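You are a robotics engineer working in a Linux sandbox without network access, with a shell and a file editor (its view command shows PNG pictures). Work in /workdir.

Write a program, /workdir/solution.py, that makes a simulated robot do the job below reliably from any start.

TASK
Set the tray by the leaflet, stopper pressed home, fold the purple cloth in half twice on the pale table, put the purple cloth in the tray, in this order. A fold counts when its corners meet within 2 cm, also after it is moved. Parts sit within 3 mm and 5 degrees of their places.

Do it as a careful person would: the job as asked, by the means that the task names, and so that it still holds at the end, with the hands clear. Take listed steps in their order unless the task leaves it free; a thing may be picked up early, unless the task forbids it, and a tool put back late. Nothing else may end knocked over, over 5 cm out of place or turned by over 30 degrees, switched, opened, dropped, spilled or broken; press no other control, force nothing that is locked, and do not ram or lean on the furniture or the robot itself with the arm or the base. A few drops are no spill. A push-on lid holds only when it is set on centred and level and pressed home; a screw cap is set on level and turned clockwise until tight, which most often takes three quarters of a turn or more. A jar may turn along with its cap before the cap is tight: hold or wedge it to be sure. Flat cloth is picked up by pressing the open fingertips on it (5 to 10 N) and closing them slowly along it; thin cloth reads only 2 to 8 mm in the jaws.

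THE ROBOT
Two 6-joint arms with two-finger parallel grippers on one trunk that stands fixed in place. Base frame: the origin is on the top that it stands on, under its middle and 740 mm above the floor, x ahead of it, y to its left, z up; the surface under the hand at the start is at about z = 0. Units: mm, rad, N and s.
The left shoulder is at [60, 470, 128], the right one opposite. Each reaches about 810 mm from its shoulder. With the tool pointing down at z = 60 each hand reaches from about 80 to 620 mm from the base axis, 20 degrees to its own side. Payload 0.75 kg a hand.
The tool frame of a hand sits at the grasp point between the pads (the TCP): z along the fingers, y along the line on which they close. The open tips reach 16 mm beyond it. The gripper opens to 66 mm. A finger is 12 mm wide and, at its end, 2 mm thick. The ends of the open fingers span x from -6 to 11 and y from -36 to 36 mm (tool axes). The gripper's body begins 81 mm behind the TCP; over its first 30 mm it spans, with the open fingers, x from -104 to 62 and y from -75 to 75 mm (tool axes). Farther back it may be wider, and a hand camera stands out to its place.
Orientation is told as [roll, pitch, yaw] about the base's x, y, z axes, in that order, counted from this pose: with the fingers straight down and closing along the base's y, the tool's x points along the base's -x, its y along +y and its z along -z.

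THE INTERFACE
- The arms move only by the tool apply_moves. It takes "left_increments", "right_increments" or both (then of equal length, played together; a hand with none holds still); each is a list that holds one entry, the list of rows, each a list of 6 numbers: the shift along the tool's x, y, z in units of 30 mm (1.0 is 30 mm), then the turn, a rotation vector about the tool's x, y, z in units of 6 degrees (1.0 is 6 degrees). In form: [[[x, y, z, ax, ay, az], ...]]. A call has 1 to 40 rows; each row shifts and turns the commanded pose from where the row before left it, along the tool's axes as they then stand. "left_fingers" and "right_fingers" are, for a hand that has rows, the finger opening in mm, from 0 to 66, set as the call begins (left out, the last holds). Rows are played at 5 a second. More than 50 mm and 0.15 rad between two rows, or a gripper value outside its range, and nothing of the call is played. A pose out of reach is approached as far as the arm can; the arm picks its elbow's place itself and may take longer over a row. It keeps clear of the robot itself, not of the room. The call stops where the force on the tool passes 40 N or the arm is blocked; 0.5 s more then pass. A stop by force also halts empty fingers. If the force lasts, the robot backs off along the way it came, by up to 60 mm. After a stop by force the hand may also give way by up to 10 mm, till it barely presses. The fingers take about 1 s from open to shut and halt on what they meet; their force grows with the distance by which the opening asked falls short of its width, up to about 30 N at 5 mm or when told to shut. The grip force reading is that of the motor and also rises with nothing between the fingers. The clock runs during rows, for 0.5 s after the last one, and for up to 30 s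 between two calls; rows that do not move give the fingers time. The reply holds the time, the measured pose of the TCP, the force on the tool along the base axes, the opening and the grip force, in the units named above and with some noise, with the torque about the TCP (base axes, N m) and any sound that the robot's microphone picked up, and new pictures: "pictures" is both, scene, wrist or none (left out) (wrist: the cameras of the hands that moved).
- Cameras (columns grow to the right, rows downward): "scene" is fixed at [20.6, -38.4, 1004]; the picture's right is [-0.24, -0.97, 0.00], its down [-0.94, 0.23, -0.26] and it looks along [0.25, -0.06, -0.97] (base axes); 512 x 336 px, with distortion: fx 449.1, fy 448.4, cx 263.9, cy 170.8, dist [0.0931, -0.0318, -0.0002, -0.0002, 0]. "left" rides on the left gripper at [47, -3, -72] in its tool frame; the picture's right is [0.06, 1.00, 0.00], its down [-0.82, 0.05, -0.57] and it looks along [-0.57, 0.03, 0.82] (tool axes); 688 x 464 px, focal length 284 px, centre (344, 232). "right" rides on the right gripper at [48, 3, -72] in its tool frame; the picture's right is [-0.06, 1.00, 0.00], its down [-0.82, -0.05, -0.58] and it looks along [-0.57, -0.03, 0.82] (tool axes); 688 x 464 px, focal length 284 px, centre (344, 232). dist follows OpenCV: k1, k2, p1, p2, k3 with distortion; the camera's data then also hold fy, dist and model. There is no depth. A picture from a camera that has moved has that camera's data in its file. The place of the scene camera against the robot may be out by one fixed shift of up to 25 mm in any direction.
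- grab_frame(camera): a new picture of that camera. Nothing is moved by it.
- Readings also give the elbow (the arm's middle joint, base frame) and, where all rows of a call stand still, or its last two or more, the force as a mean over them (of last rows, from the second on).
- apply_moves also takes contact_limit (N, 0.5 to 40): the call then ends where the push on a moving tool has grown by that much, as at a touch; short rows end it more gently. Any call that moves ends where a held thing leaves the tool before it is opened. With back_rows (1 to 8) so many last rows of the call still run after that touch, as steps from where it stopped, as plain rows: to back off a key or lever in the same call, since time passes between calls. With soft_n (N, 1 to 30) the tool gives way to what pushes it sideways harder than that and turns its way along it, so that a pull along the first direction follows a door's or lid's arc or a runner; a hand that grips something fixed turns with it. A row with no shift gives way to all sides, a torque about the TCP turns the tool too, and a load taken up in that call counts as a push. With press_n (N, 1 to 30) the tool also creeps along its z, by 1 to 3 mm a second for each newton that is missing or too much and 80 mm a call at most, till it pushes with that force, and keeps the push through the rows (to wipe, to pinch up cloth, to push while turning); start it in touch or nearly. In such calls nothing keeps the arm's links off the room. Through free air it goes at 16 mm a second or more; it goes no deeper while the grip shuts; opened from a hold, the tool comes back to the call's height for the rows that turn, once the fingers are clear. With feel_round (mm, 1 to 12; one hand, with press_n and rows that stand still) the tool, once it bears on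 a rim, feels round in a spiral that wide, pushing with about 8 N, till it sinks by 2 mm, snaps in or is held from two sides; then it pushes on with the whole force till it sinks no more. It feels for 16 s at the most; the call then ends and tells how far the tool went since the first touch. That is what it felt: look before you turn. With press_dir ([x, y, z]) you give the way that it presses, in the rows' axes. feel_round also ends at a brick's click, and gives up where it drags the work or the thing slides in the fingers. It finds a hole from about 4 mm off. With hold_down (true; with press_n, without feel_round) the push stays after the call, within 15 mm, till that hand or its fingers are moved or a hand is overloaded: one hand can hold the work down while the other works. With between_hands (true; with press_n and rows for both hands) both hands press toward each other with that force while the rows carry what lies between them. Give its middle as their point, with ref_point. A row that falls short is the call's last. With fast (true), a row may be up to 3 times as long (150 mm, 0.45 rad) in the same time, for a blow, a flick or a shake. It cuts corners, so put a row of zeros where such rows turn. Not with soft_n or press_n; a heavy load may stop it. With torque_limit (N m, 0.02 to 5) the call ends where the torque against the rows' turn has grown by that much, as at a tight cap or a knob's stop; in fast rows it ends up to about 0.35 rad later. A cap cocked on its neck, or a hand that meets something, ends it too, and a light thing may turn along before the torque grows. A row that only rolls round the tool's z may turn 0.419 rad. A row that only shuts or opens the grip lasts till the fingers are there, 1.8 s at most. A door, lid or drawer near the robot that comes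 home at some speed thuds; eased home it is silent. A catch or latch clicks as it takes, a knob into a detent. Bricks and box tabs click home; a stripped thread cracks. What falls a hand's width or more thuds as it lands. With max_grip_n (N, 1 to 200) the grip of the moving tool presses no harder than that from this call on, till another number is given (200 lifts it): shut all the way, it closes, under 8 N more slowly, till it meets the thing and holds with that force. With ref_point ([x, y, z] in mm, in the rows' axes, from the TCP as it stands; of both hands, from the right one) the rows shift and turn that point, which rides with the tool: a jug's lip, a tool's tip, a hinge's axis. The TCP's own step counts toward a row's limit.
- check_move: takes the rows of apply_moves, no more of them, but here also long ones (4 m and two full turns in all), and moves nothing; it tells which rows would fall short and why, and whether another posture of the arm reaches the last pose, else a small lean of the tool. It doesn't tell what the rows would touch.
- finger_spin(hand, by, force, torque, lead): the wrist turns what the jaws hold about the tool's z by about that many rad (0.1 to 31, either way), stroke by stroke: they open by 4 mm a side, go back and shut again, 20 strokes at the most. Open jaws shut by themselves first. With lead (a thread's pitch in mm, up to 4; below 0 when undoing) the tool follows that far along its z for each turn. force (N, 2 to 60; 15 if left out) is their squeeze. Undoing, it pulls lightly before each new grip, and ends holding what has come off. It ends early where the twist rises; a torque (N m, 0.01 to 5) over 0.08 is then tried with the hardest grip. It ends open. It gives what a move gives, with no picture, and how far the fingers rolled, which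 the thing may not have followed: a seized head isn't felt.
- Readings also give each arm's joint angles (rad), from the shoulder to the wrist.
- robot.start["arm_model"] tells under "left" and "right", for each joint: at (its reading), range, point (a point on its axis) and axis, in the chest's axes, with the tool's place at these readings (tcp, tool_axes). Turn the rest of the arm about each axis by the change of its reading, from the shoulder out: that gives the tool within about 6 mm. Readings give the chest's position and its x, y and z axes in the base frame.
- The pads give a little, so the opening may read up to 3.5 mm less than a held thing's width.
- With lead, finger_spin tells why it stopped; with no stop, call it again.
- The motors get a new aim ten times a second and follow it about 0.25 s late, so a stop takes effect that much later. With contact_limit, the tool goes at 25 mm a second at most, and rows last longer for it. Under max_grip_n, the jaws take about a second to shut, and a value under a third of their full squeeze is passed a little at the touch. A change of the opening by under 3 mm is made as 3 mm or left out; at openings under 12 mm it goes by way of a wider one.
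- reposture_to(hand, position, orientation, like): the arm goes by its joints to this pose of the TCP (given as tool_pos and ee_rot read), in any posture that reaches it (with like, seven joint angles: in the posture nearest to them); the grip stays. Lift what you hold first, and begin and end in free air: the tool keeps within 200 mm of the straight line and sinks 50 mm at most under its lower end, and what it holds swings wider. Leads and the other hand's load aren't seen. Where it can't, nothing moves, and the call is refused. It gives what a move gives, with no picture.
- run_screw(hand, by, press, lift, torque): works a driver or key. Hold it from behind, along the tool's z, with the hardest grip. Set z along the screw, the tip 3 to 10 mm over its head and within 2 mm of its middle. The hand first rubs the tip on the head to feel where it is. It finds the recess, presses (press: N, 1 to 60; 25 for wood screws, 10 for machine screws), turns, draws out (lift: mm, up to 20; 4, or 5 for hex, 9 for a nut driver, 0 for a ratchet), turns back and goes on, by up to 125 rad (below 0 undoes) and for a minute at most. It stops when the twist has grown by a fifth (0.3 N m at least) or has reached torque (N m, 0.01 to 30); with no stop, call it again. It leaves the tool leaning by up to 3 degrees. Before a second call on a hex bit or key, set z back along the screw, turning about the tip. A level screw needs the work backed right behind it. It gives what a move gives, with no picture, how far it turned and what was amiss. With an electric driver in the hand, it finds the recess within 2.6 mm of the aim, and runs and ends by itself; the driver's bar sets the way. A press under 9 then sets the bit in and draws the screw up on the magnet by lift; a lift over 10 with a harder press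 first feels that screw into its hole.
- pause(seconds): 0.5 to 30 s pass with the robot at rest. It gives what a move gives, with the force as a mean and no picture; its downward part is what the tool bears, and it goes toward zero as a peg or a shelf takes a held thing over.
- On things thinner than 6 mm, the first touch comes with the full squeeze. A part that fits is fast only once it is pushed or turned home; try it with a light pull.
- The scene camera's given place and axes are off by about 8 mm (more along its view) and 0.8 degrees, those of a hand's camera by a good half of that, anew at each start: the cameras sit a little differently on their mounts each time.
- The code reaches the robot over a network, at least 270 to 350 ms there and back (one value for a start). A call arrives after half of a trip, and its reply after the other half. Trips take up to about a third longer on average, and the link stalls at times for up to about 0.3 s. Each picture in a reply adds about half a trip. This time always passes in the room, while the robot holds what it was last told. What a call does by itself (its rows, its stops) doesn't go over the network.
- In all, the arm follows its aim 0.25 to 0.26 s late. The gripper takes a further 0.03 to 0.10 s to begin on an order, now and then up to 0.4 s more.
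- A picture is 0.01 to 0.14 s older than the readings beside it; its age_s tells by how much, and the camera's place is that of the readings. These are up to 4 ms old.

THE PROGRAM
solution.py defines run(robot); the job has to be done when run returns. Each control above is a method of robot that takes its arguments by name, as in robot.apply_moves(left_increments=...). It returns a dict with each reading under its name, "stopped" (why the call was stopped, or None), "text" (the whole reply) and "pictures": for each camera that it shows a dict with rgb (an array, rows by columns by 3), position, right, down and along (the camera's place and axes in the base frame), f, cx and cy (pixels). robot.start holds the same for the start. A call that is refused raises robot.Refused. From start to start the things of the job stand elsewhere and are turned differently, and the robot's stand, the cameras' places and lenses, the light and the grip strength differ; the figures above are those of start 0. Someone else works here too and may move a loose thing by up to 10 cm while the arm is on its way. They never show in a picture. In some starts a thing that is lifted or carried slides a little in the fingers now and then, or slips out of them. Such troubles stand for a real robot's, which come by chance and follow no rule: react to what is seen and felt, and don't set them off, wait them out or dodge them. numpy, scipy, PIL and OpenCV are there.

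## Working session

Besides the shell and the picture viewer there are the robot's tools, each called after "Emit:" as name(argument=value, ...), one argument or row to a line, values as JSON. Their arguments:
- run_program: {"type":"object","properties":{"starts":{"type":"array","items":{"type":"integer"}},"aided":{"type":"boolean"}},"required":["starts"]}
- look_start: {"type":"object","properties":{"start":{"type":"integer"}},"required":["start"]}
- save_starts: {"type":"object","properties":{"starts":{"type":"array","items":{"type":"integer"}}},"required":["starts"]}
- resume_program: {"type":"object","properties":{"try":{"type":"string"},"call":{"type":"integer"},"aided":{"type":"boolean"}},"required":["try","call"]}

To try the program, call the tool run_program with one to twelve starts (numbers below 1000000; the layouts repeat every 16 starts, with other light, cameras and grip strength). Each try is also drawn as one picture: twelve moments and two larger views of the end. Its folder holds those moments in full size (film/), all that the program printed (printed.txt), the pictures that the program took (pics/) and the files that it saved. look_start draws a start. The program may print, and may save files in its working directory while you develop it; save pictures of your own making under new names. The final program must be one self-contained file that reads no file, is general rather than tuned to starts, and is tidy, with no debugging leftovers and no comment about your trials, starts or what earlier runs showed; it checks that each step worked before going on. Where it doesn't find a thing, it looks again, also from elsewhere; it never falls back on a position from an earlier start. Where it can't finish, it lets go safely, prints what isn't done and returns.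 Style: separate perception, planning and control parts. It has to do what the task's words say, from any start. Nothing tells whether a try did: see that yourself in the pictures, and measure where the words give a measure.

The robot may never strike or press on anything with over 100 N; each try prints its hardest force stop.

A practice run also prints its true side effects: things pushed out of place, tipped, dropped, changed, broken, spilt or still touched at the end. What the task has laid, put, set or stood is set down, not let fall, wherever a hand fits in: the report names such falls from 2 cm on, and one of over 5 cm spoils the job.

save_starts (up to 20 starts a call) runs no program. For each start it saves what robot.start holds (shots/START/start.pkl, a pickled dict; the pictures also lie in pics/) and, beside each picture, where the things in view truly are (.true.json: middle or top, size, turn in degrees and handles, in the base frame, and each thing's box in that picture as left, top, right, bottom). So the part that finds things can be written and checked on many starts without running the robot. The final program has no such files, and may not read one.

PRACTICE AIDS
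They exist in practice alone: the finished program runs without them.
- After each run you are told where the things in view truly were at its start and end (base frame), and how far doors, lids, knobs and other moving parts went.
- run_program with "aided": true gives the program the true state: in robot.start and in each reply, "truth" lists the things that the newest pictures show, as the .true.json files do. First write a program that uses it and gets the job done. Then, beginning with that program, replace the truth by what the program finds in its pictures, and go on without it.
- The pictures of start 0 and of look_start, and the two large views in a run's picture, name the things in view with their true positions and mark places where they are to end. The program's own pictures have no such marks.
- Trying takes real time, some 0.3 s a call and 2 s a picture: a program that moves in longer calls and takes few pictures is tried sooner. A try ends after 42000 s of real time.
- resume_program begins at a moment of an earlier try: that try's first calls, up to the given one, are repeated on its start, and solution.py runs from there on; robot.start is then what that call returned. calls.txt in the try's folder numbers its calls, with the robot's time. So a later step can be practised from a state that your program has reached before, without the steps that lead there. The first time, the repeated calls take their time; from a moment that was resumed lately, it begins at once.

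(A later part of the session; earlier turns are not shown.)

```bash
cd /workdir && cat src/75_cloth_work.py | head -420
```

```text
# =============================================================================
# Control: the cloth
# =============================================================================

PATIENCE = 6000.0   # the time after which the cloth is not spread anew


class Rumpled(Setback):
    """The cloth has to be spread anew. Its argument is the view that shows this."""


@dataclass
class Hold:
    """A hand's pinch on the cloth."""
    axes: np.ndarray    # of the hand when it pinched
    body: float         # heading from the pinch into the cloth at that time
    span: float         # the opening for letting go

    def axes_for(self, body, lean=0.0):
        """The hand's axes at which the cloth leaves the pinch toward a heading, leaning back from it."""
        return tilting(body, -lean) @ turn((body - self.body) * UP) @ self.axes


class ClothWork:
    """Spreads the cloth, folds it twice and lays it in the tray."""

    def __init__(self, crew):
        self.crew, self.rig, self.arms, self.room = crew, crew.rig, crew.arms, crew.room
        self.holds = {}
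        self.misses = 0     # tries in a row that have not got hold of the heap
        self.laid = 1       # whether the cloth has last been laid ahead (1) or back (-1)
        self.loose = (0, 0)     # the direction in which its single corners lie, if that is known

    @property
    def centre(self):
        return work_centre(self.room)

    @property
    def leniency(self):
        """How much untidiness is put up with. It grows as the time runs out."""
        return float(ramp(self.rig.reply["clock"], 0, PATIENCE))

    # ---- looking -------------------------------------------------------------

    def overview(self):
        """The cloth from above, from four places over the work area."""
        views, (x, y) = [], self.centre
        self.rise(HANDS)
        for ahead in (-70, 60):
            self.rig.move({hand: Pose(np.array([x + ahead, y + 150 * side, 245]),
                                      hand_axes(-side * np.pi / 2, 0.08)) for hand, side in SIDE.items()},
                          fingers=dict.fromkeys(HANDS, FULL_OPEN), rest=2, pictures="wrist")
            views += [self.rig.picture(hand) for hand in HANDS]
        [keep(v, "over") for v in views]; show_top(TopView(views), "Tover"); say("overview", cl())  #D
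        return TopView(views)

    def wide_view(self):
        """The cloth wherever it lies."""
        self.crew.park(*HANDS)
        return TopView(self.crew.look_round(SURVEY))

    def close_view(self, hand, xy, yaw, height=120):
        """The cloth round a place, from one hand."""
        pose = leaning(self.room, self.arms[hand], at(xy - 25 * along(yaw), height), hand_axes(yaw))
        return TopView([self.crew.look(hand, pose, opening=FULL_OPEN)], self.room.level(xy) + 1.5)

    def tray_view(self):
        """The cloth in the tray, looking along each of its four edges from straight above."""
        box, views = self.room.compartment, []
        for quarter, aside in ((0, 70), (0, -70), (1, 80), (1, -80)):
            yaw = wrap(box.yaw, np.pi / 2) + quarter * np.pi / 2
            xy = box.centre - 30 * along(yaw) + aside * along(yaw + np.pi / 2)
            stand = leaning(self.room, self.arms["right"], at(xy, 170), hand_axes(yaw))
            views.append(self.crew.look("right", stand, opening=FULL_OPEN))
        return TopView(views, TRAY_FLOOR + 2.5, True)

    # ---- handling ------------------------------------------------------------

    def rise(self, hands, level=110):
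        low = {hand: raised(self.arms[hand], self.arms[hand].pose, level) for hand in hands
               if self.arms[hand].pose.p[2] < level - 10}
        if low:
            self.rig.move(low)

    def touch_down(self, poses, span):
        """Presses open finger tips on the cloth. Returns the poses that are then commanded."""
        def lifted(heights):
            return {hand: pose.shifted(heights[hand] * UP) for hand, pose in poses.items()}

        self.rig.move({hand: route(self.room, self.arms[hand], pose, hand_points(span))
                       for hand, pose in lifted(dict.fromkeys(poses, 60)).items()},
                      fingers=dict.fromkeys(poses, span))
        self.rig.move(lifted(dict.fromkeys(poses, 25)))
        self.rig.settle(lifted(dict.fromkeys(poses, 25)), 1.0, 2)
        depths = dict.fromkeys(poses, -1.5)
        for _ in range(5):
            pressed = lifted(depths)
            self.rig.move(pressed, step=10, touching=True)
            lags = {hand: self.arms[hand].pose.p[2] - pressed[hand].p[2] for hand in poses}
            light = [hand for hand in poses
                     if lags[hand] < 2 or lags[hand] < 5.5 and self.arms[hand].force[2] < 6]
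            if not light:
                break
            for hand in light:
                depths[hand] -= np.clip(3.2 - lags[hand], 1.5, 5.0)
        return pressed

    def lift_off(self, poses):
        """Lifts shut fingers just clear of the table. Returns the hands that hold cloth."""
        for _ in range(3):
            if not self.rig.move({hand: pose.shifted(10 * UP) for hand, pose in poses.items()}, step=8,
                                 rest=4, fingers=dict.fromkeys(poses, 0), touching=True):
                break
        for hand in poses:
            self.arms[hand].rebase(None, None)
        return [hand for hand in poses if self.arms[hand].opening > 1.0]

    def pinch(self, poses, span):
        """Pinches the cloth up with one hand or both. Returns the hands that hold it."""
        self.touch_down(poses, span)
        t0 = DEV["clock"]; down = [(self.arms[h].tips - poses[h].apply(TIPS), self.arms[h].force[2]) for h in poses]  #D
        self.rig.fingers(dict.fromkeys(poses, 0), rows=2)
        first = [self.arms[h].opening for h in poses]  #D
        holding = self.lift_off(poses)
        say("pinch", list(poses), span, down, DEV["clock"] - t0, first, [self.arms[h].opening for h in poses])  #D
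        return holding

    def make_way(self, holder, xy):
        """Leans a hand that holds the cloth back from a place at which the other hand is to work."""
        arm = self.arms[holder]
        lean = 1.3 * crowding(dist(arm.tips[:2], xy))
        if lean and holder in self.holds:
            axes = tilting(heading(arm.tips[:2] - xy), lean) @ hand_axes(arm.pose.yaw)
            self.rig.move({holder: leaning(self.room, arm, arm.tips, axes)})

    def take(self, hand, grip):
        """Looks closely and pinches the cloth; a tip is pinched across the line that halves it."""
        arm, body, prefer = self.arms[hand], grip.body, None if grip.at_tip else grip.body
        self.make_way(OTHER[hand], grip.spot)
        for span in (40, 44, 50, 56):
            yaw = pinch_pose(self.room, arm, grip.spot, body, prefer)[1]
            top = self.close_view(hand, grip.xy + 25 * grip.at_tip * along(body), yaw)
            if grip.at_tip:
                grip = Grip(top.tip(-along(body), grip.xy), body)
            spot = top.pinch_spot(grip.spot, body, span, 5 if grip.at_tip else 7)
            xy = grip.xy; show_top(top, "aim", [spot], box=(max(0, int(xy[0]) - 90), max(0, int(xy[0]) - 90) + 180, int(xy[1]) - 90, int(xy[1]) + 90))  #D
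            if finger_room(self.room, spot, body, span) < 10:
                break
            pose, prefer = pinch_pose(self.room, arm, spot, body, yaw)
            self.make_way(OTHER[hand], spot)
            if self.pinch({hand: pose}, span):
                self.holds[hand] = Hold(hand_axes(prefer), body, span)
                return
        raise Setback("the cloth cannot be pinched up")

    def carry(self, paths, bodies, step=20, rest=1, tilts=None, lean=0.0):
        """Moves the pinches through points; the cloth is to leave them toward the given headings."""
        poses = {}
        for hand, points in paths.items():
            axes = [self.holds[hand].axes_for(body, lean) for body in np.broadcast_to(bodies[hand], len(points))]
            poses[hand] = [leaning(self.room, self.arms[hand], point, tilt @ upright)
                           for point, upright, tilt in zip(points, axes, tilts or itertools.repeat(np.eye(3)))]
        self.rig.move(poses, step=step, rest=rest)
        say("holding", [(h, self.arms[h].opening, self.arms[h].grip) for h in paths])  #D
        if any(self.arms[hand].opening < 0.6 for hand in paths):
            raise Setback("the cloth has slipped out of the fingers")

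    def drape(self, folds, width, way=1):
        """Lifts the crease that the hands hold `width` apart, lays the cloth down by it and lets go."""
        left, right = (self.arms[hand].tips[:2] for hand in HANDS)
        plan = plan_drape(self.room, folds, way)
        self.laid, self.loose = way, plan.loose
        lifts, lays = plan.stations((left + right) / 2, heading(left - right))
        for stations, step, rest in ((lifts, 20, 5), (lays, 15, 1)):
            self.carry({hand: [station.tips(side, width) for station in stations]
                        for hand, side in SIDE.items()},
                       {hand: [station.across + np.pi * (side > 0) for station in stations]
                        for hand, side in SIDE.items()},
                       step, rest, [station.tilt for station in stations], 0.0 if folds else crowding(width))
            say("hung" if rest > 1 else "laid", folds, way, self.arms["left"].tips, cl()); rest > 1 and scene(self.rig, "hung")  #D
        if plan.tilt:
            self.release(HANDS, False)
        else:
            self.stroke_down(HANDS, plan.way)

    def stroke_down(self, hands, way, length=30):
        """Lets go of a crease that has been laid, and strokes it flat toward a heading."""
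        arms = {hand: self.arms[hand] for hand in hands}
        self.rig.fingers({hand: max(arm.opening + 9, 12) for hand, arm in arms.items()}, rows=2)
        self.rig.move({hand: leaning(self.room, arm, arm.tips + at(length * along(way), 6), arm.pose.R)
                       for hand, arm in arms.items()}, step=10, touching=True)
        self.draw_back(hands, dict.fromkeys(hands, 22))

    def draw_back(self, hands, fingers=None):
        for hand in hands:
            del self.holds[hand]
        self.rig.move({hand: raised(self.arms[hand], backed_off(self.arms[hand].pose, 70), 0)
                       for hand in hands}, step=20, fingers=fingers)

    def release(self, hands, press=True):
        """Lets go and draws back; with `press`, the tips open along the table."""
        if press:
            self.rig.move({hand: tips_at(at(self.arms[hand].tips, 0.0), self.arms[hand].pose.R)
                           for hand in hands}, step=8, touching=True)
        self.rig.fingers({hand: self.holds[hand].span for hand in hands}, rows=2)
        self.draw_back(hands)

    def lay_aside(self):
        """After a setback: lowers what the hands still hold over the work area, and lets go."""
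        (x, y), self.holds = self.centre, {}
        holding = [hand for hand, arm in self.arms.items() if arm.shut and 0.6 < arm.opening < 14]
        try:
            if len(holding) == 1 and self.arms[holding[0]].tips[2] > 40:
                hand, arm = holding[0], self.arms[holding[0]]
                self.crew.park(OTHER[hand])
                axes, end = hand_axes(arm.pose.yaw), (x, y + 70 * SIDE[hand])
                points = at(arm.tips, max(arm.tips[2], 300)), at(end, 300), at(end, 50)
                self.rig.move({hand: [leaning(self.room, arm, point, axes) for point in points]}, step=20)
        except Setback:
            pass
        self.crew.put_everything_down()

    def move_off(self, part):
        """Lifts the heap off a part, or just away if the part is unknown, and lowers it elsewhere."""
        room, heap = self.room, self.room.cloth
        if not len(heap.base):
            raise Setback("the cloth cannot be seen")
        near = heap.base.mean(0) if part is None else part.centre[:2]
        spots = heap.base[(heap.distance(at_level(heap.base, 28)) < 2)
                          & (room.clearance(at_level(heap.base, 30)) > 28)]
        xy = min(spots if len(spots) else heap.base, key=lambda spot: dist(spot, near))
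        hand = "left" if xy[1] > -10 else "right"
        self.crew.park(OTHER[hand])
        line = heading(near - xy)
        try:
            pose, yaw = pinch_pose(room, self.arms[hand], xy, line)
        except Setback:
            line = self.arms[hand].bearing(xy)
            pose, yaw = pinch_pose(room, self.arms[hand], xy, line)
        if not (self.pinch({hand: pose}, 40) or self.pinch({hand: pose}, 50)):
            raise Setback("the cloth cannot be pinched up")
        self.holds[hand] = Hold(hand_axes(yaw), line, 44)
        places, gaps = room.free_spots((250, 400), (-140, 80), cloth=False)
        gaps = np.minimum(gaps, np.linalg.norm(places - near, axis=1) - 30)
        place = places[np.argmax(np.minimum(gaps, 130) + 0.15 * places[:, 0])]
        self.carry({hand: [at(xy, 160), at(xy, 340), at(place, 370)]}, {hand: line}, 20, 3)
        self.carry({hand: [at(place, 200), at(place, 55)]}, {hand: line})
        self.release([hand], False)

    # ---- spreading -----------------------------------------------------------

    def stretch_out(self, hand, hang=375):
        """Lays the cloth out in a line by one pinch. Returns a view, its far tip and its length."""
        side, (x, y), arm = SIDE[hand], self.centre, self.arms[hand]
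        body = {hand: -side * np.pi / 2}
        start, end = np.array([x - 30, y - side * 110]), np.array([x - 30, y + side * (hang - 75)])
        self.crew.park(OTHER[hand])
        lift = 300 if self.room.tray.aside(arm.tips) < -10 and arm.tips[2] < 35 else 120
        self.carry({hand: [at(arm.tips, lift), at((x - 30, y), hang + 45)]}, body, 30, 4)
        self.carry({hand: laying_path(start, end, hang, 50)}, body, 25)
        stand = np.array([x - 30, y + side * min(10, hang - 290)])
        top = self.close_view(OTHER[hand], stand, side * np.pi / 2, 200)
        tip = top.far_tip(arm.tips[:2], body[hand])
        length = dist(tip, arm.tips[:2]) + 0.5 * arm.tips[2]
        show_top(top, "Tline", [tip]); say("line", hand, length, cl())  #D
        if side * tip[1] > 55 and length < min(hang - 60, 290):
            return self.stretch_out(hand, max(length + 30, 200))
        return top, tip, length

    def change_over(self, holder, grip):
        """One hand lets go, and the other takes the cloth if it can. Returns the hand that holds it then."""
        taker = holder if grip_merit(self.room, self.arms[OTHER[holder]], grip) is None else OTHER[holder]
        self.release([holder], False)
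        self.crew.park(OTHER[taker])
        self.take(taker, grip)
        return taker

    def lay_diagonal(self, hand, ahead):
        """Lays the cloth that is held near two opposite corners down ahead (1) or back (-1).

        Frees one hand. Returns a view and the tip that the cloth trails, a corner between those two.
        """
        other, side, (x, y) = OTHER[hand], SIDE[hand], self.centre
        width = dist(self.arms[hand].tips, self.arms[other].tips)
        lanes = {hand: y + side * width / 2, other: y - side * width / 2}
        bodies = {hand: -side * (np.pi / 2 + 0.33 * ahead), other: side * (np.pi / 2 + 0.83 * ahead)}
        (start, end), lean = (115, x + 130) if ahead > 0 else (x + 150, x - 130), crowding(width - 25)
        self.carry({name: [at((x, lane), 260)] for name, lane in lanes.items()}, bodies, 25, 4, lean=lean)
        self.carry({name: laying_path(np.array([start, lanes[name]]), np.array([end, lanes[name]]), 210, height)
                    for name, height in ((hand, 20), (other, 42))}, bodies, lean=lean)
        self.release([hand], False)
        stand = np.array([x - 70 * ahead, y + side * max(15, 170 - width / 2)])
        top = self.close_view(hand, stand, -side * (np.pi / 2 - 0.97 * ahead), 200)
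        return top, top.tip((-ahead, 0))

    def open_out(self, hand, top, tip):
        """From a line, takes the two ends of a crease along the stripes and lays the cloth open by it.

        If the second end does not show, the cloth is taken by a new tip; the hand on it is returned.
        """
        other, corner = OTHER[hand], top.corner(tip)
        way = 0.0 if top.is_striped_along(corner.hem(0.0)[1], tip, 80) else np.pi
        first = corner_grip(top, tip, way)
        if grip_merit(self.room, self.arms[other], first) is None:
            return self.change_over(hand, Grip(tip, top.inward(tip, 60)))
        self.take(other, first)
        self.holds[other].body = corner.hem(way)[1]
        top, tip = self.lay_diagonal(hand, np.cos(way))
        second = corner_grip(top, tip, SIDE[hand] * np.pi / 2)
        reach = dist(top.corner(tip).point, self.arms[other].tips[:2])
        show_top(top, "Tpair", [second.xy]); say("pair", reach, "sm"[int(way > 1)] + "ht"[first.at_tip] + "ht"[second.at_tip] + "x="[int(top.is_striped_along(second.body, tip, 80))] * (not second.at_tip), cl())  #D
        if second.at_tip or not (215 - 20 * first.at_tip < reach < 315 and top.is_striped_along(second.body, tip, 80)):
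            return self.change_over(other, Grip(tip, top.inward(tip, 60)))
        self.take(hand, second)
        sure = reach > 245 and not first.at_tip
        self.drape(0, min(CLOTH - 26, np.inf if sure else dist(self.arms[hand].tips, self.arms[other].tips)))
        return None

    def spread(self, top):
        """Goes hand over hand until the cloth lies in a long line, and opens it out from there."""
        grips = first_grips(self.room, self.arms, top, self.loose)
        if not grips:
            raise Setback("the cloth lies where the fingers cannot take it")
        hand, grip = grips[self.misses % len(grips)]
        self.misses += 1
        show_top(top, "Tfirst", [grip.xy]); say("SPREAD", self.misses, hand, grip.xy, grip.at_tip, len(grips), cl())  #D
        self.crew.park(OTHER[hand])
        self.take(hand, grip)
        enough = 310
        for _ in range(10):
            top, tip, length = self.stretch_out(hand)
            self.misses, self.loose = 0, (0, 0)
            if length < enough:
                hand, enough = self.change_over(hand, Grip(tip, top.inward(tip, 60))), max(enough - 25, 235)
            else:
                hand, enough = self.open_out(hand, top, tip), 290
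            if not hand:
                return
        raise Setback("no two corners of the cloth can be found")

    # ---- smoothing -----------------------------------------------------------

    def stroke_out(self, hand, corner, gap):
        """Opens a corner that is turned over: one finger pins the cloth, the other sweeps outward."""
        arm = self.arms[hand]
        (span, first), *steps = stroking_poses(self.room, arm, corner, gap).items()
        push = self.touch_down({hand: first}, span)[hand].p - first.p
        for opening, pose in steps:
            self.rig.move({hand: pose.shifted(push)}, fingers={hand: opening}, touching=True)
        self.rig.move({hand: backed_off(arm.pose, 30)}, step=15, touching=True)
        arm.rebase(None, None)
        say("stroked", cl())  #D

    def bend_back(self, hand, corner, tip):
        """Takes the curl out of a corner whose tip stands up."""
        arm = self.arms[hand]
        grip, *path = bending_poses(self.room, arm, corner, tip)
        self.crew.travel(hand, grip.shifted(30 * UP), opening=36)
        self.rig.settle({hand: grip.shifted(30 * UP)}, 1.0, 2)
        self.rig.move({hand: grip}, step=10, touching=True)
        self.rig.fingers({hand: 0}, rows=2)
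        self.rig.fingers({hand: 0}, rows=2)
        say("grabbed", arm.opening, arm.tips - grip.apply(TIPS)); keep(self.rig.look(hand), "ear")  #D
        if arm.opening > 0.5:
            self.rig.move({hand: path[:2]}, step=10, rest=2, touching=True)
            keep(self.rig.look(hand), "ear")  #D
            self.rig.move({hand: path[2:]}, step=10, touching=True)
        self.rig.fingers({hand: 12}, rows=2)
        self.rig.move({hand: backed_off(arm.pose, 60)}, step=15, touching=True)
        arm.rebase(None, None)
        say("bent", true_tip(corner))  #D

    def straighten(self, hand, corner, gap):
        """Flattens a corner that falls short by `gap`. Returns False if it is curled under."""
        self.crew.park(OTHER[hand])
        if gap > 28:
            self.stroke_out(hand, corner, gap)
        if gap > 14:
            self.stroke_out(hand, corner, min(gap, 24))
        yaw = pinch_pose(self.room, self.arms[hand], corner.point, corner.bisector + np.pi / 2)[1]
        stands = [at(corner.point + inward * along(corner.bisector) + 20 * along(yaw), 45) for inward in (118, 52)]
        views = [self.crew.look(hand, leaning(self.room, self.arms[hand], stand, hand_axes(yaw)), opening=FULL_OPEN)
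                 for stand in stands]
        tip, pointed = corner_shape(views, corner)
        if tip is not None:
            self.bend_back(hand, corner, tip)
        return pointed or tip is not None

    def open_view(self):
        """An overview of the cloth lying open. It folds well only if the first fold runs along the stripes."""
        top = self.overview()
        if not (top.opened and top.is_striped_along(np.pi / 2, top.opened.centre, 150)
                and top.bluntness(self.laid) < 50):
            raise Rumpled(top)
        return top

    def straightened_view(self):
        """An overview of the open cloth with its free corners flattened, and by how much they are curled under.

        A corner that points upward seems to fall shorter than it does.
        """
        top, upward = self.open_view(), dict.fromkeys(HANDS, False)
        if top.bluntness(self.laid) >= EAR:
            for hand, corner in top.free_corners(self.laid).items():
                if top.gap(corner.point) >= EAR:
                    with suppress(Setback):
                        upward[hand] = self.straighten(hand, corner, top.gap(corner.point))
            top = self.open_view()
        return top, max(top.gap(corner.point) - 7 * upward[hand]
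                        for hand, corner in top.free_corners(self.laid).items())

    def smooth(self):
        """Turns the open cloth over until its free hem and the one on its flap have both been seen clean.

        A hem with a corner that is curled under is next laid the other way, which turns it up.
        """
        flap_is_clean = flap_is_curled = False
        for turns in range(20):
            if DEV["clock"] > DEV["until"] + 100: raise Unfinished("time")  #D
            top, curl = self.straightened_view()
```

```bash
cd /workdir && sed -n 410,624p src/75_cloth_work.py
```

```text
                        for hand, corner in top.free_corners(self.laid).items())

    def smooth(self):
        """Turns the open cloth over until its free hem and the one on its flap have both been seen clean.

        A hem with a corner that is curled under is next laid the other way, which turns it up.
        """
        flap_is_clean = flap_is_curled = False
        for turns in range(20):
            if DEV["clock"] > DEV["until"] + 100: raise Unfinished("time")  #D
            top, curl = self.straightened_view()
            slack = min(turns / 3, 3)
            curled = self.laid > 0 and curl > EAR + 1 + slack
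            flat = self.laid > 0 and not curled
            clean = flat and top.hems_are_straight(slack)
            if clean and flap_is_clean and top.opened.size[0] > CLOTH - FLAP - 13:
                return top
            if self.leniency == 1 or turns > 3 and flat and not top.hems_are_straight(7):
                raise Rumpled(top)
            if self.fold(top, top.opened, 0, -1 if flap_is_curled else 1):
                flap_is_clean, flap_is_curled = clean, curled
        raise Rumpled(self.overview())

    # ---- folding and stowing -------------------------------------------------

    def still_there(self, top, poses):
        """Brings the hands over their poses and looks whether the cloth lies as it did."""
        self.rig.move({hand: pose.shifted(60 * UP) for hand, pose in poses.items()}, pictures="wrist")
        [keep(self.rig.picture(hand), "hover") for hand in poses]  #D
        return TopView([self.rig.picture(hand) for hand in poses]).agrees_with(top)

    def take_crease(self, poses, bodies):
        """Pinches a single layer with both hands."""
        holding = self.pinch(poses, 44)
        if len(holding) < 2:
            holding += self.pinch({hand: pose for hand, pose in poses.items() if hand not in holding}, 48)
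        self.holds = {hand: Hold(hand_axes(poses[hand].yaw), bodies[hand], 44) for hand in holding}

    def take_ridge(self, poses, bodies):
        """Takes two layers with both hands.

        Only where the layers are joined does a pinch get both. Lifted there, they rise into a
        ridge. The other hand runs its fingers down this, to sharpen it, and clamps its foot.
        """
        first = closed_side(self.room)
        second = OTHER[first]
        if not (self.pinch({first: poses[first]}, 50) or self.pinch({first: poses[first]}, 50)):
            return
        self.holds[first] = Hold(poses[first].R, bodies[first], 14)
        ridge = sloping(poses, first)
        crest = ridge[first].apply(TIPS) - ridge[second].apply(TIPS)
        run = crest - NEAREST * unit(crest)
        self.rig.move({first: ridge[first], second: ridge[second].shifted(40 * UP)}, step=10)
        for height, opening, share in ((5, 56, 1), (8, 30, 1), (11, 12, 1), (16, 12, 0), (18, 0, 0)):
            lifted = {first: ridge[first].shifted(1.12 * height * UP),
                      second: ridge[second].shifted(height * UP + share * run)}
            self.rig.move(lifted, step=10 if opening > 50 else 2, fingers={second: opening}, touching=True)
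            keep(self.rig.look(second), "tent"); say("tent", self.arms[first].opening, self.arms[second].opening, cl())  #D
        self.rig.fingers({second: 0}, rows=2)
        self.holds[second] = Hold(poses[second].R, bodies[second], 14)
        if self.arms[second].opening < 2.2:
            self.release([second], False)
        keep(self.rig.look(first), "two")  #D

    def fold(self, top, sheet, folds, way=1):
        """Lays the cloth anew so that it has so many folds; with none, ahead (way 1) or back (-1).

        Returns False if it has been left lying, because it was moved or a pinch has failed.
        """
        ends = crease_ends(self.room, top, sheet, folds, self.laid)
        poses = crease_poses(self.room, self.arms, ends)
        for hand, pose in poses.items():
            self.crew.travel(hand, pose.shifted((0, SIDE[hand] * 110, 90)), opening=FULL_OPEN)
        if self.still_there(top, poses):
            take = self.take_crease if folds < 2 else self.take_ridge
            take(poses, {hand: heading(ends[OTHER[hand]] - ends[hand]) for hand in HANDS})
        taken = len(self.holds) == 2
        if taken:
            self.drape(folds, dist(*ends.values()) - 2, way)
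        elif self.holds:
            self.release(list(self.holds))
        self.rig.move({hand: raised(arm, arm.pose.shifted((0, SIDE[hand] * 100, 0)), 130)
                       for hand, arm in self.arms.items()})
        return taken

    def scoop(self, poses, outward):
        """Clamps all layers of a fold: the inner finger stays put and the outer one sweeps the edge up."""
        arm, lead, ((span, first), *steps, (_, last)) = self.arms["right"], 0.0, poses.items()
        push, out = self.touch_down({"right": first}, span)["right"].p - first.p, at(along(outward), 0)
        for opening, pose in steps:
            self.rig.move({"right": pose.shifted(push - lead * out)}, fingers={"right": opening}, touching=True)
            lead = np.clip(lead + 0.7 * (arm.tips - pose.apply(TIPS)) @ out, -4, 6)
            say("step", arm.opening, arm.tips - pose.apply(TIPS), arm.force)  #D
        self.rig.move({"right": last.shifted(push - lead * out)}, fingers={"right": 0}, touching=True, rest=4)
        self.rig.fingers({"right": 0}, rows=2)
        self.lift_off({"right": arm.pose})
        keep(self.rig.look("right"), "scoop"); say("scooped", arm.opening, spread(), cl())  #D

    def stow(self, top, sheet, depth, roll):
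        """Carries the packet by its last fold into the tray. Returns False if it is still on the table."""
        arm, outward = self.arms["right"], sheet.yaw
        edge = top.edge(sheet.centre, along(outward))
        pose, yaw = pinch_pose(self.room, arm, edge, outward + np.pi / 2, outward + np.pi / 2, roll)
        self.crew.park("left")
        self.crew.travel("right", pose.shifted(70 * UP), opening=FULL_OPEN)
        if not self.still_there(top, {"right": pose}):
            return False
        self.scoop(scoop_poses(pose.R, edge, outward, depth, roll), outward)
        self.holds["right"] = Hold(hand_axes(yaw), outward + np.pi, 14)
        if not 1.5 < arm.opening < 5.6:
            self.stroke_down(["right"], outward)
            return False
        path, ways = stowing_path(self.room, arm.tips[:2], outward)
        self.carry({"right": path}, {"right": ways + np.pi}, 14)
        keep(self.rig.look("right"), "scoop"); say("over", spread(), cl())  #D
        self.stroke_down(["right"], ways[-1], 24)
        return True

    def is_stowed(self):
        """Whether the cloth lies within the compartment, with the outline of a good double fold."""
        top = self.tray_view()
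        show_top(top, "Ttray", box=(40, 560, -520, 230)); say("tray", cl())  #D
        return bool(top.folded(2, 0.2 + self.leniency)) and self.room.compartment.aside(top.outline).max() < 3

    def sight_corner(self, top, corner):
        """Looks across the cloth, from low down, at how a corner stands."""
        hand, outward = closed_side(self.room), corner.bisector + np.pi
        stand = leaning(self.room, self.arms[hand], at(corner.point - 200 * along(outward), 32), hand_axes(outward))
        self.crew.park(OTHER[hand])
        return standing_corner(self.crew.look(hand, stand, opening=FULL_OPEN), top, corner)

    def press_flat(self, top, corner, folds, sharpest=np.inf):
        """Presses an open corner that stands up. Returns whether it then lies low.

        A corner that is bent up sharply to more than the height `sharpest` is not worth trying.
        """
        pile = 4 * (folds - 1)
        height, sharp = self.sight_corner(top, corner)
        say("HEIGHT", height, sharpest, sharp, cl())  #D
        if sharp and height > sharpest:
            return False
        for inset, low in ((34, 7), (42, 10)):
            if height > pile + low:
                hand, pose = pressing_pose(self.room, self.arms, corner, inset)
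                self.crew.park(OTHER[hand])
                self.touch_down({hand: pose}, 36)
                self.rig.move({hand: pose.shifted(30 * UP)}, step=10, touching=True)
                self.arms[hand].rebase(None, None)
                height, sharp = self.sight_corner(top, corner)
                say("HEIGHT", height, "pressed", sharp, cl())  #D
        return height < pile + 11 + 8 * self.leniency

    def folded_view(self, folds):
        """An overview of the cloth, which must have the outline of so many folds, and that outline."""
        top = self.overview()
        sheet = top.folded(folds, 1.1 + self.leniency / 2 if folds == 1 else 0.4 + self.leniency)
        if not sheet:
            raise Rumpled(top)
        return top, sheet

    def first_fold(self):
        for _ in range(3):
            top = self.smooth()
            if self.fold(top, top.opened, 1):
                return

    def second_fold(self):
        """The far corner ends underneath, where it would turn over unseen if it were sharply bent."""
        for _ in range(4):
            top, sheet = self.folded_view(1)
            far, near = open_corners(self.room, sheet)
            if not (self.press_flat(top, far, 1, 9 + 12 * self.leniency) and self.press_flat(top, near, 1)):
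                raise Rumpled(top)
            if self.fold(top, sheet, 2):
                break
        top, sheet = self.folded_view(2)
        if not self.press_flat(top, open_corners(self.room, sheet)[1], 2):
            raise Rumpled(top)

    def put_in_tray(self, before_stowing):
        for depth, roll in SCOOPS:
            top, sheet = self.folded_view(2)
            before_stowing()
            if self.stow(top, sheet, depth, roll):
                if self.is_stowed():
                    return
                raise Setback("the cloth does not lie well in the tray")
        raise Rumpled(self.overview())

    def do(self, before_stowing):
        """Starts afresh from spreading until the folded cloth is seen in the tray."""
        top = None
        for _ in range(60):
            if self.leniency == 1:
                break
            if DEV["clock"] > DEV["until"]: break  #D
            self.room.cloth = None
            try:
                if not top:
                    self.lay_aside()
                self.spread(top or self.wide_view())
                self.first_fold()
                self.second_fold()
                self.put_in_tray(before_stowing)
                say("DONE", spread())  #D
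                if DEV["clock"] < DEV["again"]: top = None; continue  #D
                return
            except Rumpled as rumpled:
                top = rumpled.args[0]
            except Setback:
                say("SETBACK", sys.exc_info()[1])  #D
                top = None
        raise Unfinished("the cloth is not folded twice and in the tray")
```

```bash
cd /workdir && cat src/30_cloth_seeing.py; cat src/90_main.py
```

```text
# =============================================================================
# Perception: the cloth
# =============================================================================

CLOTH = 290.0       # the cloth's side
FLAP = 48.0         # the strip that is doubled over while the cloth hangs open between the hands
EAR = 9.0           # a corner that falls short by more than this is curled
QUADRANTS = np.array([(1, 1), (-1, 1), (-1, -1), (1, -1)])


def grown(mask, radius):
    return ndimage.distance_transform_edt(~mask) <= radius if mask.any() else mask


def largest_patch(mask):
    labels, count = ndimage.label(mask)
    if not count:
        return mask
    return ndimage.binary_fill_holes(labels == np.argmax(np.bincount(labels.ravel())[1:]) + 1)


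def cloth_pixels(view, dark_ground=False):
    """Masks of the purple cloth with its white stripes, and of bare wood."""
    red, blue, light = view.tints
    glare = grown(~grown(view.rgb[..., 1] < 250, 6), 6)
    sunlit = (view.rgb[..., 2] > 248) & (blue + view.cast[1] > 0.08) & (red > 0.04)
    clear = view.clear & ~glare
    purple = ndimage.binary_opening(((blue > 0.24) & (red > -0.12) & (light > 45) | sunlit) & clear,
                                    iterations=2)
    cloth = grown(purple, 12) & (blue > 0.0) & (red > -0.15) & clear
    if dark_ground and purple.any():
        cloth &= light > np.where(purple, 0.4, 0.6) * np.median(light[purple])
    cloth = ndimage.binary_propagation(purple & cloth, mask=ndimage.binary_opening(cloth))
    wood = (blue < -0.04) & (red > 0.04) & (light > 50)
    return cloth, view.clear & ~cloth & (dark_ground | wood | glare)


def shirt_pixels(view):
    red, blue, light = view.tints
    yellow = ndimage.binary_opening((blue < -0.45) & (red < -0.55 * blue) & (light > 30), iterations=3)
    return grown(yellow, 8)


class Heap:
    """The space that a heap of cloth may take up: a mound over the footprint that the views show."""

    STEP = 8.0

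    def __init__(self, views, masks, area, height, smoothing):
        xs, ys = np.arange(*area[:2], self.STEP), np.arange(*area[2:], self.STEP)
        spots = lattice(xs, ys)
        base = (vote(views, masks, at_level(spots, 3.0)) > 0.65).reshape(len(xs), len(ys))
        base = largest_patch(~grown(~grown(largest_patch(base), smoothing), smoothing))
        tops = np.minimum(10 + 1.3 * self.STEP * ndimage.distance_transform_edt(base), height) * base
        self.base = spots[base.ravel()]
        self.tree = cKDTree(np.concatenate([at_level(spots[tops.ravel() > z], z)
                                            for z in np.arange(3.0, height, self.STEP)]))

    def distance(self, points):
        return np.minimum(self.tree.query(points, distance_upper_bound=150)[0], 150) - self.STEP / 2


@dataclass
class Corner:
    """The place where two hems meet at a right angle, or would if the tip were not curled."""
    point: np.ndarray
    bisector: float

    def hem(self, toward):
        """The headings along the hem that runs more toward a direction, and from it into the cloth."""
        side = np.sign(wrap(toward - self.bisector))
        return self.bisector + side * np.pi / 4, self.bisector - side * np.pi / 4


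class TopView:
    """The cloth's outline on the table at one pixel per mm, carved from several views."""

    CORNER, SIZE = np.array([0.0, -520.0]), (600, 940)

    def __init__(self, views, level=1.5, dark_ground=False):
        grid = np.stack([*np.meshgrid(*map(np.arange, self.SIZE), indexing="ij")], -1) + self.CORNER
        grid = np.concatenate([grid, np.full(self.SIZE + (1,), level)], -1)
        cloth, bare = np.zeros(self.SIZE, np.float32), np.zeros(self.SIZE, np.float32)
        self.rgb, sharpest = np.zeros(self.SIZE + (3,), np.uint8), np.zeros(self.SIZE)
        for view in views:
            pixels = view.project(grid).astype(np.float32)
            masks = np.dstack([*cloth_pixels(view, dark_ground), view.clear]).astype(np.float32)
            masks = cv2.remap(masks, pixels, None, cv2.INTER_LINEAR)
            weight = (view.camera.p[2] / np.sum((grid - view.camera.p) ** 2, -1) * 300) ** 2
            cloth += weight * masks[..., 0]
            bare += weight * masks[..., 1]
            better = weight * (masks[..., 2] > 0.99) > sharpest
            self.rgb[better] = cv2.remap(view.rgb, pixels, None, cv2.INTER_LINEAR)[better]
            sharpest[better] = weight[better]
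        self.bare = bare > 0.6 * cloth + 1e-3
        self.cloth = largest_patch(ndimage.binary_opening((cloth > 0.01) & ~self.bare))
        self.depth = (ndimage.distance_transform_edt(self.cloth)
                      - ndimage.distance_transform_edt(~self.cloth))
        contours = cv2.findContours(self.cloth.astype(np.uint8), cv2.RETR_EXTERNAL,
                                    cv2.CHAIN_APPROX_NONE)[0]
        if not contours:
            raise Setback("the cloth cannot be seen")
        self.outline = max(contours, key=len)[:, 0, ::-1] + self.CORNER

    def sample(self, image, points):
        return ndimage.map_coordinates(image, (np.asarray(points, float) - self.CORNER).T, order=1)

    def gap(self, point):
        """How far a point lies outside the cloth."""
        return -self.sample(self.depth, [point])[0]

    @cached_property
    def spots(self):
        return np.argwhere(self.cloth) + self.CORNER

    def agrees_with(self, earlier):
        """Whether the cloth still lies where an earlier view has shown it."""
        changed = self.bare & (earlier.depth > 7) | self.cloth & (earlier.depth < -25)
        say("changed", changed.sum())  #D
        return changed.sum() < 500

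    def tip(self, direction, near=None, radius=45):
        """The outline's farthest point in a direction, if need be of those near a place."""
        points = self.outline
        if near is not None:
            points = points[np.linalg.norm(points - near, axis=1) < radius]
        if not len(points):
            raise Setback("the cloth is not where it should be")
        reach = points @ unit(direction)
        return points[reach > reach.max() - 1.0].mean(0)

    def far_tip(self, origin, toward):
        """The tip that lies farthest from a place toward a heading; a clean corner is preferred."""
        tips = [self.tip(along(toward + swerve)) for swerve in (0.0, -0.5, 0.5)]
        return max(tips, key=lambda tip: dist(tip, origin) + 25 * self.is_corner(tip))

    def inward(self, point, radius=40):
        """The heading from a point of the outline into the cloth."""
        spots = self.spots - point
        return heading(spots[np.linalg.norm(spots, axis=1) < radius].mean(0))

    def filled_angle(self, tip, inner, outer):
        """The angle that the cloth fills round a tip between two radii, in degrees."""
        radii = np.linalg.norm(self.spots - tip, axis=1)
        return np.degrees(np.sum((inner <= radii) & (radii < outer)) * 2 / (outer ** 2 - inner ** 2))

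    def is_corner(self, tip):
        """Whether the cloth fills a right angle at a tip, as a corner that is not curled does."""
        return all(80 < self.filled_angle(tip, *ring) < 112 for ring in ((12, 25), (25, 45)))

    def weave(self, point, radius):
        """The heading of the stripes round a point, to which all hems run parallel or square."""
        pale = ndimage.gaussian_filter(self.rgb[..., 1] / (self.rgb[..., 2] + 1.0), 1.5)
        spots = self.spots[np.linalg.norm(self.spots - point, axis=1) < radius]
        spots = spots[self.sample(self.depth, spots) > 7]
        dx, dy = (self.sample(slope, spots) for slope in np.gradient(pale))
        return np.angle(-np.sum((dx + 1j * dy) ** 2)) / 2

    def is_striped_along(self, way, point, radius):
        return abs(wrap(self.weave(point, radius) - way, np.pi)) < np.pi / 4

    def corner(self, tip):
        """The corner at a tip of the outline."""
        inward = self.inward(tip, 60)
        bisector = inward + wrap(self.weave(tip, 80) + np.pi / 4 - inward, np.pi / 2)
        axes = along(bisector + np.array([np.pi / 4, -np.pi / 4]))
        points = self.outline[np.linalg.norm(self.outline - tip, axis=1) < 60]
        return Corner(np.percentile(points @ axes.T, 10, axis=0) @ axes, bisector)

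    def edge(self, start, direction):
        """The last point of the cloth on a line from `start`."""
        line = start + np.arange(0, 260, 0.5)[:, None] * unit(direction)
        inside = np.flatnonzero(self.sample(self.depth, line) > 0.5)
        if not len(inside):
            raise Setback("the cloth is not where it should be")
        return line[inside[-1]]

    def pinch_spot(self, target, yaw, span, margin=5.0):
        """The place nearest to `target` where both open finger tips bear on cloth."""
        offsets = lattice(np.arange(-70, 71), np.arange(-70, 71))
        spots = target + offsets[np.argsort(np.linalg.norm(offsets, axis=1))]
        for aside in (-1, 0, 1):
            foot = aside * (span / 2 + 1) * along(yaw + np.pi / 2)
            spots = spots[self.sample(self.depth, spots + foot) >= margin]
        if not len(spots):
            raise Setback("there is no place to pinch the cloth")
        return spots[0]

    def rectangle(self, size):
        """The rectangle of about a given size that runs along the most of the outline."""
        points = self.outline[::3]

        def score(rows, width):
            local = np.einsum("nmi,nji->nmj", points - rows[:, None, :2],
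                              along(rows[:, 2:3] + np.array([0, np.pi / 2])))
            beyond = (np.abs(local) - rows[:, None, 3:] / 2).max(-1)
            return (np.exp(-(beyond / width) ** 2) - ramp(beyond, width, 4 * width)).mean(1)

        shifts = np.arange(-30, 31, 10)
        rows = lattice(*(c + shifts for c in self.spots.mean(0)), np.radians(np.arange(-45, 45, 5)), size[:1], size[1:])
        best = rows[np.argmax(score(rows, 10))]
        for width in (8, 4):
            best, support = climb(lambda rows: score(rows, width), best, [3, 3, 0.02, 4, 4], 4)
        return Slab((*best[3:], 0), best[:2], best[2], support)

    def flaws(self, sheet):
        """How far the cloth falls short of a rectangle's corners, and misses points along its sides."""
        corners = np.array([sheet.point(*(sign * sheet.size[:2] / 2)) for sign in QUADRANTS])
        sides = np.linspace(corners, np.roll(corners, -1, 0), 21)[3:-3]
        return -self.sample(self.depth, corners), np.abs(self.sample(self.depth, sides.reshape(-1, 2))).reshape(-1, 4).T

    @cached_property
    def opened(self):
        """The cloth as a rectangle if it lies more or less open, with a flap at one side; else None."""
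        sheet = self.rectangle(np.array([len(self.spots) / CLOTH, CLOTH]))
        c, (l, n, r, _) = self.flaws(sheet); say("opened", sheet.centre, np.array(sheet.size[:2]), np.degrees(sheet.yaw), sheet.support, c, l[3:].max(), n.max(), r[:-3].max())  #D
        return sheet if sheet.size[0] > 180 and abs(sheet.size[1] - CLOTH) < 25 and sheet.support > 0.4 else None

    def free_corners(self, laid):
        """By their side, the corners that trail when the open cloth is laid ahead (1) or back (-1)."""
        sheet = self.opened
        return {hand: Corner(sheet.point(-laid * sheet.size[0] / 2, side * sheet.size[1] / 2),
                             sheet.yaw + np.arctan2(-side, laid)) for hand, side in SIDE.items()}

    def bluntness(self, laid):
        return max(self.gap(corner.point) for corner in self.free_corners(laid).values())

    def hems_are_straight(self, slack):
        """Whether the hems of the cloth that has been laid ahead are straight, but for its flap."""
        one, free, other, _ = self.flaws(self.opened)[1]
        return max(*one[3:], *free, *other[:-3]) < 7.5 + slack and -9 - slack < self.opened.size[1] - CLOTH < 12

    def folded(self, folds, leniency):
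        """The cloth as a rectangle, if it has the clean outline that so many folds give; else None.

        Layers that miss each other make a folded side too long, by half of what they miss.
        """
        halved = np.array([folds > 1, True])
        size = CLOTH / (1 + halved)
        sheet = self.rectangle(size)
        (corners, sides), excess = self.flaws(sheet), sheet.size[:2] - size
        say("sheet", folds, sheet.centre, excess, np.degrees(sheet.yaw), sheet.support, corners, sides.max(1), spread())  #D
        clean = (corners.max() < 9 + 5 * leniency and sides.max() < 4.5 + 2.5 * leniency
                 and sheet.support > 0.85 - 0.15 * leniency)
        sized = (-6 - 4 * leniency < excess) & (excess < np.where(halved, 8 + 2 * leniency, 12))
        return sheet if clean and sized.all() else None


def standing_corner(view, top, corner):
    """About how high a corner stands, and whether it is bent up sharply.

    The height follows from how much more of the table it hides from a low camera than from above.
    """
    outward, low = -along(corner.bisector), TopView([view], 0.0)
    foot, shadow = (seen.tip(outward, corner.point, 80) for seen in (top, low))
    height = (shadow - foot) @ outward * view.camera.p[2] / dist(view.camera.p[:2], shadow)
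    return height, low.filled_angle(shadow, 12, 25) < 72


def corner_shape(views, corner):
    """From two low views across the cloth: a corner's tip if it stands up, and whether it comes to a point."""
    outward, cameras = -along(corner.bisector), np.array([view.camera.p for view in views])
    tops = [TopView([view], 0.0) for view in views]
    shadows = np.array([at(top.tip(outward, corner.point, 60), 0) for top in tops])
    tip = nearest_to_rays(cameras, unit(shadows - cameras), np.zeros(len(views), int), 1)[0]
    beyond, aside = (tip[:2] - corner.point) @ np.array([outward, along(corner.bisector + np.pi / 2)]).T
    pointed = tops[0].filled_angle(shadows[0, :2], 12, 25) < 117 and beyond + tip[2] > -12
    say("TIP", np.array([beyond, aside, tip[2]]), true_tip(corner), pointed)  #D
    stands = (9.3 if pointed else 12) < tip[2] < 35 and beyond + tip[2] > -9 and abs(aside) < 11
    return tip if stands else None, pointed
# =============================================================================
# The job
# =============================================================================

def do_job(crew, left_to_do):
    views = crew.calibrate()
    crew.map_room(views)
    tray, cloth = TrayWork(crew, views), ClothWork(crew)

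    def check_tray():
        if not tray.confirm():
            tray.look_again()
            tray.set_tray(cloth.move_off)
            crew.room.cloth = None

    tray.set_tray(cloth.move_off)
    check_tray()
    left_to_do.pop(0)
    say("TRAY SET", cloth.centre); pickle.dump(room_state(crew), open("room.pkl", "wb"))  #D
    cloth.do(check_tray)
    check_tray()
    left_to_do.pop(0)


def run(robot):
    robot = Spy(robot)  #D
    crew = Crew(robot)
    left_to_do = ["setting the tray", "folding the cloth and putting it in the tray"]
    try:
        do_job(crew, left_to_do)
    except (Unfinished, robot.Refused) as problem:
        print(f"Not done: {' and '.join(left_to_do)} ({problem}).")
    try:
        crew.put_everything_down()
        if crew.room and crew.room.shirt:
            crew.park(*HANDS)
    except (Unfinished, robot.Refused) as problem:
        print(f"The hands could not be parked ({problem}).")
    say("END", left_to_do, spread(), cl())  #D
```

```bash
cd /workdir && grep -n "def stroking_poses" -A26 src/45_cloth_planning.py; grep -n "def crease_ends" -A30 src/45_cloth_planning.py; cat dev/ed.py; cat dev/dc2.py | head -120
```

```text
240:def stroking_poses(room, arm, corner, gap):
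241-    """Poses by opening: one finger tip pins the cloth behind a turned-over corner, the other skims outward."""
242-    outward, poses = corner.bisector + np.pi, {}
243-    pin = at(corner.point - max(gap + 40, 2 * gap + 18) * along(outward), 0)
244-    axes = pinch_pose(room, arm, pin[:2], outward + np.pi / 2)[0].R
245-    for opening in (16, 30, 42, 54, FULL_OPEN):
246-        slope = tilting(outward, -3 / opening)
247-        poses[opening] = tips_at(pin + slope @ at(opening / 2 * along(outward), 0), slope @ axes)
248-    check_room(room, poses[FULL_OPEN], FULL_OPEN)
249-    return poses
250-
251-
252-def bending_poses(room, arm, corner, tip):
253-    """Poses to take a standing corner by its faces, bend it back over the hanging cloth, and lay it down.
254-
255-    A sharp bend sets in the cloth. It is undone only by bending well past flat.
256-    """
257-    outward = corner.bisector + np.pi
258-    foot = at(tip[:2] - np.clip(16 - tip[2], 0, 8) * along(outward), max(tip[2] - 11, 3))
259-    axes = pinch_pose(room, arm, foot[:2], outward + np.pi / 2)[0].R
260-    poses = [leaning(room, arm, foot + at(out * along(outward), up), tilting(outward, tilt) @ axes)
261-             for out, up, tilt in ((0, 0, 0), (-10, 25, 0.4), (-68, 80, 1.2), (-15, 35, 0.7), (2, 2, 0.55))]
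262-    check_room(room, poses[0], 36)
263-    check_room(room, poses[-1], 12)
264-    return poses
265-
266-
201:def crease_ends(room, top, sheet, folds, laid):
202-    """Where the hands pinch the crease that gives so many folds; for none, that of a flap."""
203-    ahead = laid * ((FLAP, CLOTH / 2, sheet.size[0] / 2)[folds] - sheet.size[0] / 2)
204-    ends = {}
205-    for hand, side in SIDE.items():
206-        outward = along(sheet.yaw + side * np.pi / 2)
207-        inset = 10 if folds < 2 else 6 if hand == closed_side(room) else 23
208-        ends[hand] = top.edge(sheet.point(ahead, 0), outward) - inset * outward
209-    show_top(top, "Tends", list(ends.values()))  #D
210-    return ends
211-
212-
213-def crease_poses(room, arms, ends):
214-    """Poses for pinching both ends of a crease. Hands that are close together lean apart."""
215-    poses = {}
216-    for hand, xy in ends.items():
217-        inward = heading(ends[OTHER[hand]] - xy)
218-        if dist(*ends.values()) > 235:
219-            poses[hand] = pinch_pose(room, arms[hand], xy, inward, inward)[0]
220-        else:
221-            twist = wrap(inward + np.pi - arms[hand].bearing(xy - (45, 0)))
222-            yaw = inward + np.pi - twist + np.clip(twist, -2.85, 2.85)
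223-            poses[hand] = tips_at(at(xy, 0), hand_axes(yaw, 0.35, yaw + np.pi))
224-    return poses
225-
226-
227-def sloping(poses, high):
228-    """The poses at the ends of a crease when one end has been lifted, as though all were one piece."""
229-    top, foot = (poses[hand].apply(TIPS) for hand in (high, OTHER[high]))
230-    slope, lifted = tilting(heading(foot - top), SLOPE), top + dist(top, foot) * np.sin(SLOPE) * UP
231-    return {hand: Pose(lifted + slope @ (pose.p - top), slope @ pose.R) for hand, pose in poses.items()}
def sub(path, a, b):
    s=open(path).read(); assert s.count(a)==1,(path,a,s.count(a)); open(path,'w').write(s.replace(a,b))
def cut(path, a, b, new):
    s=open(path).read(); i=s.index(a); j=s.index(b,i); open(path,'w').write(s[:i]+new+s[j:])
SEE,PLAN,WORK,CTRL,CREW,TRAY=['/workdir/src/'+f+'.py' for f in '30_cloth_seeing 45_cloth_planning 75_cloth_work 60_control 65_crew 70_tray_work'.split()]
exec(open('/workdir/dev/dryc.py').read())
def corner_shape(views, corner): return at(corner.point + 14 * along(corner.bisector), 15), True
HS = itertools.cycle([16, 15, 5])
def standing_corner(*a): return next(HS), False
def job(cw):
    cw.spread(cw.wide_view())
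    for way in (-1, -1, 1, 1):
        top = cw.overview()
        if way == cw.laid == -1 or way == cw.laid == 1:
            for h, c in top.free_corners(cw.laid).items(): cw.straighten(h, c, 35)
            top = cw.overview()
        cw.fold(top, top.opened, 0, way)
    cw.first_fold(); cw.second_fold(); cw.put_in_tray(lambda: None)
each(job)
```

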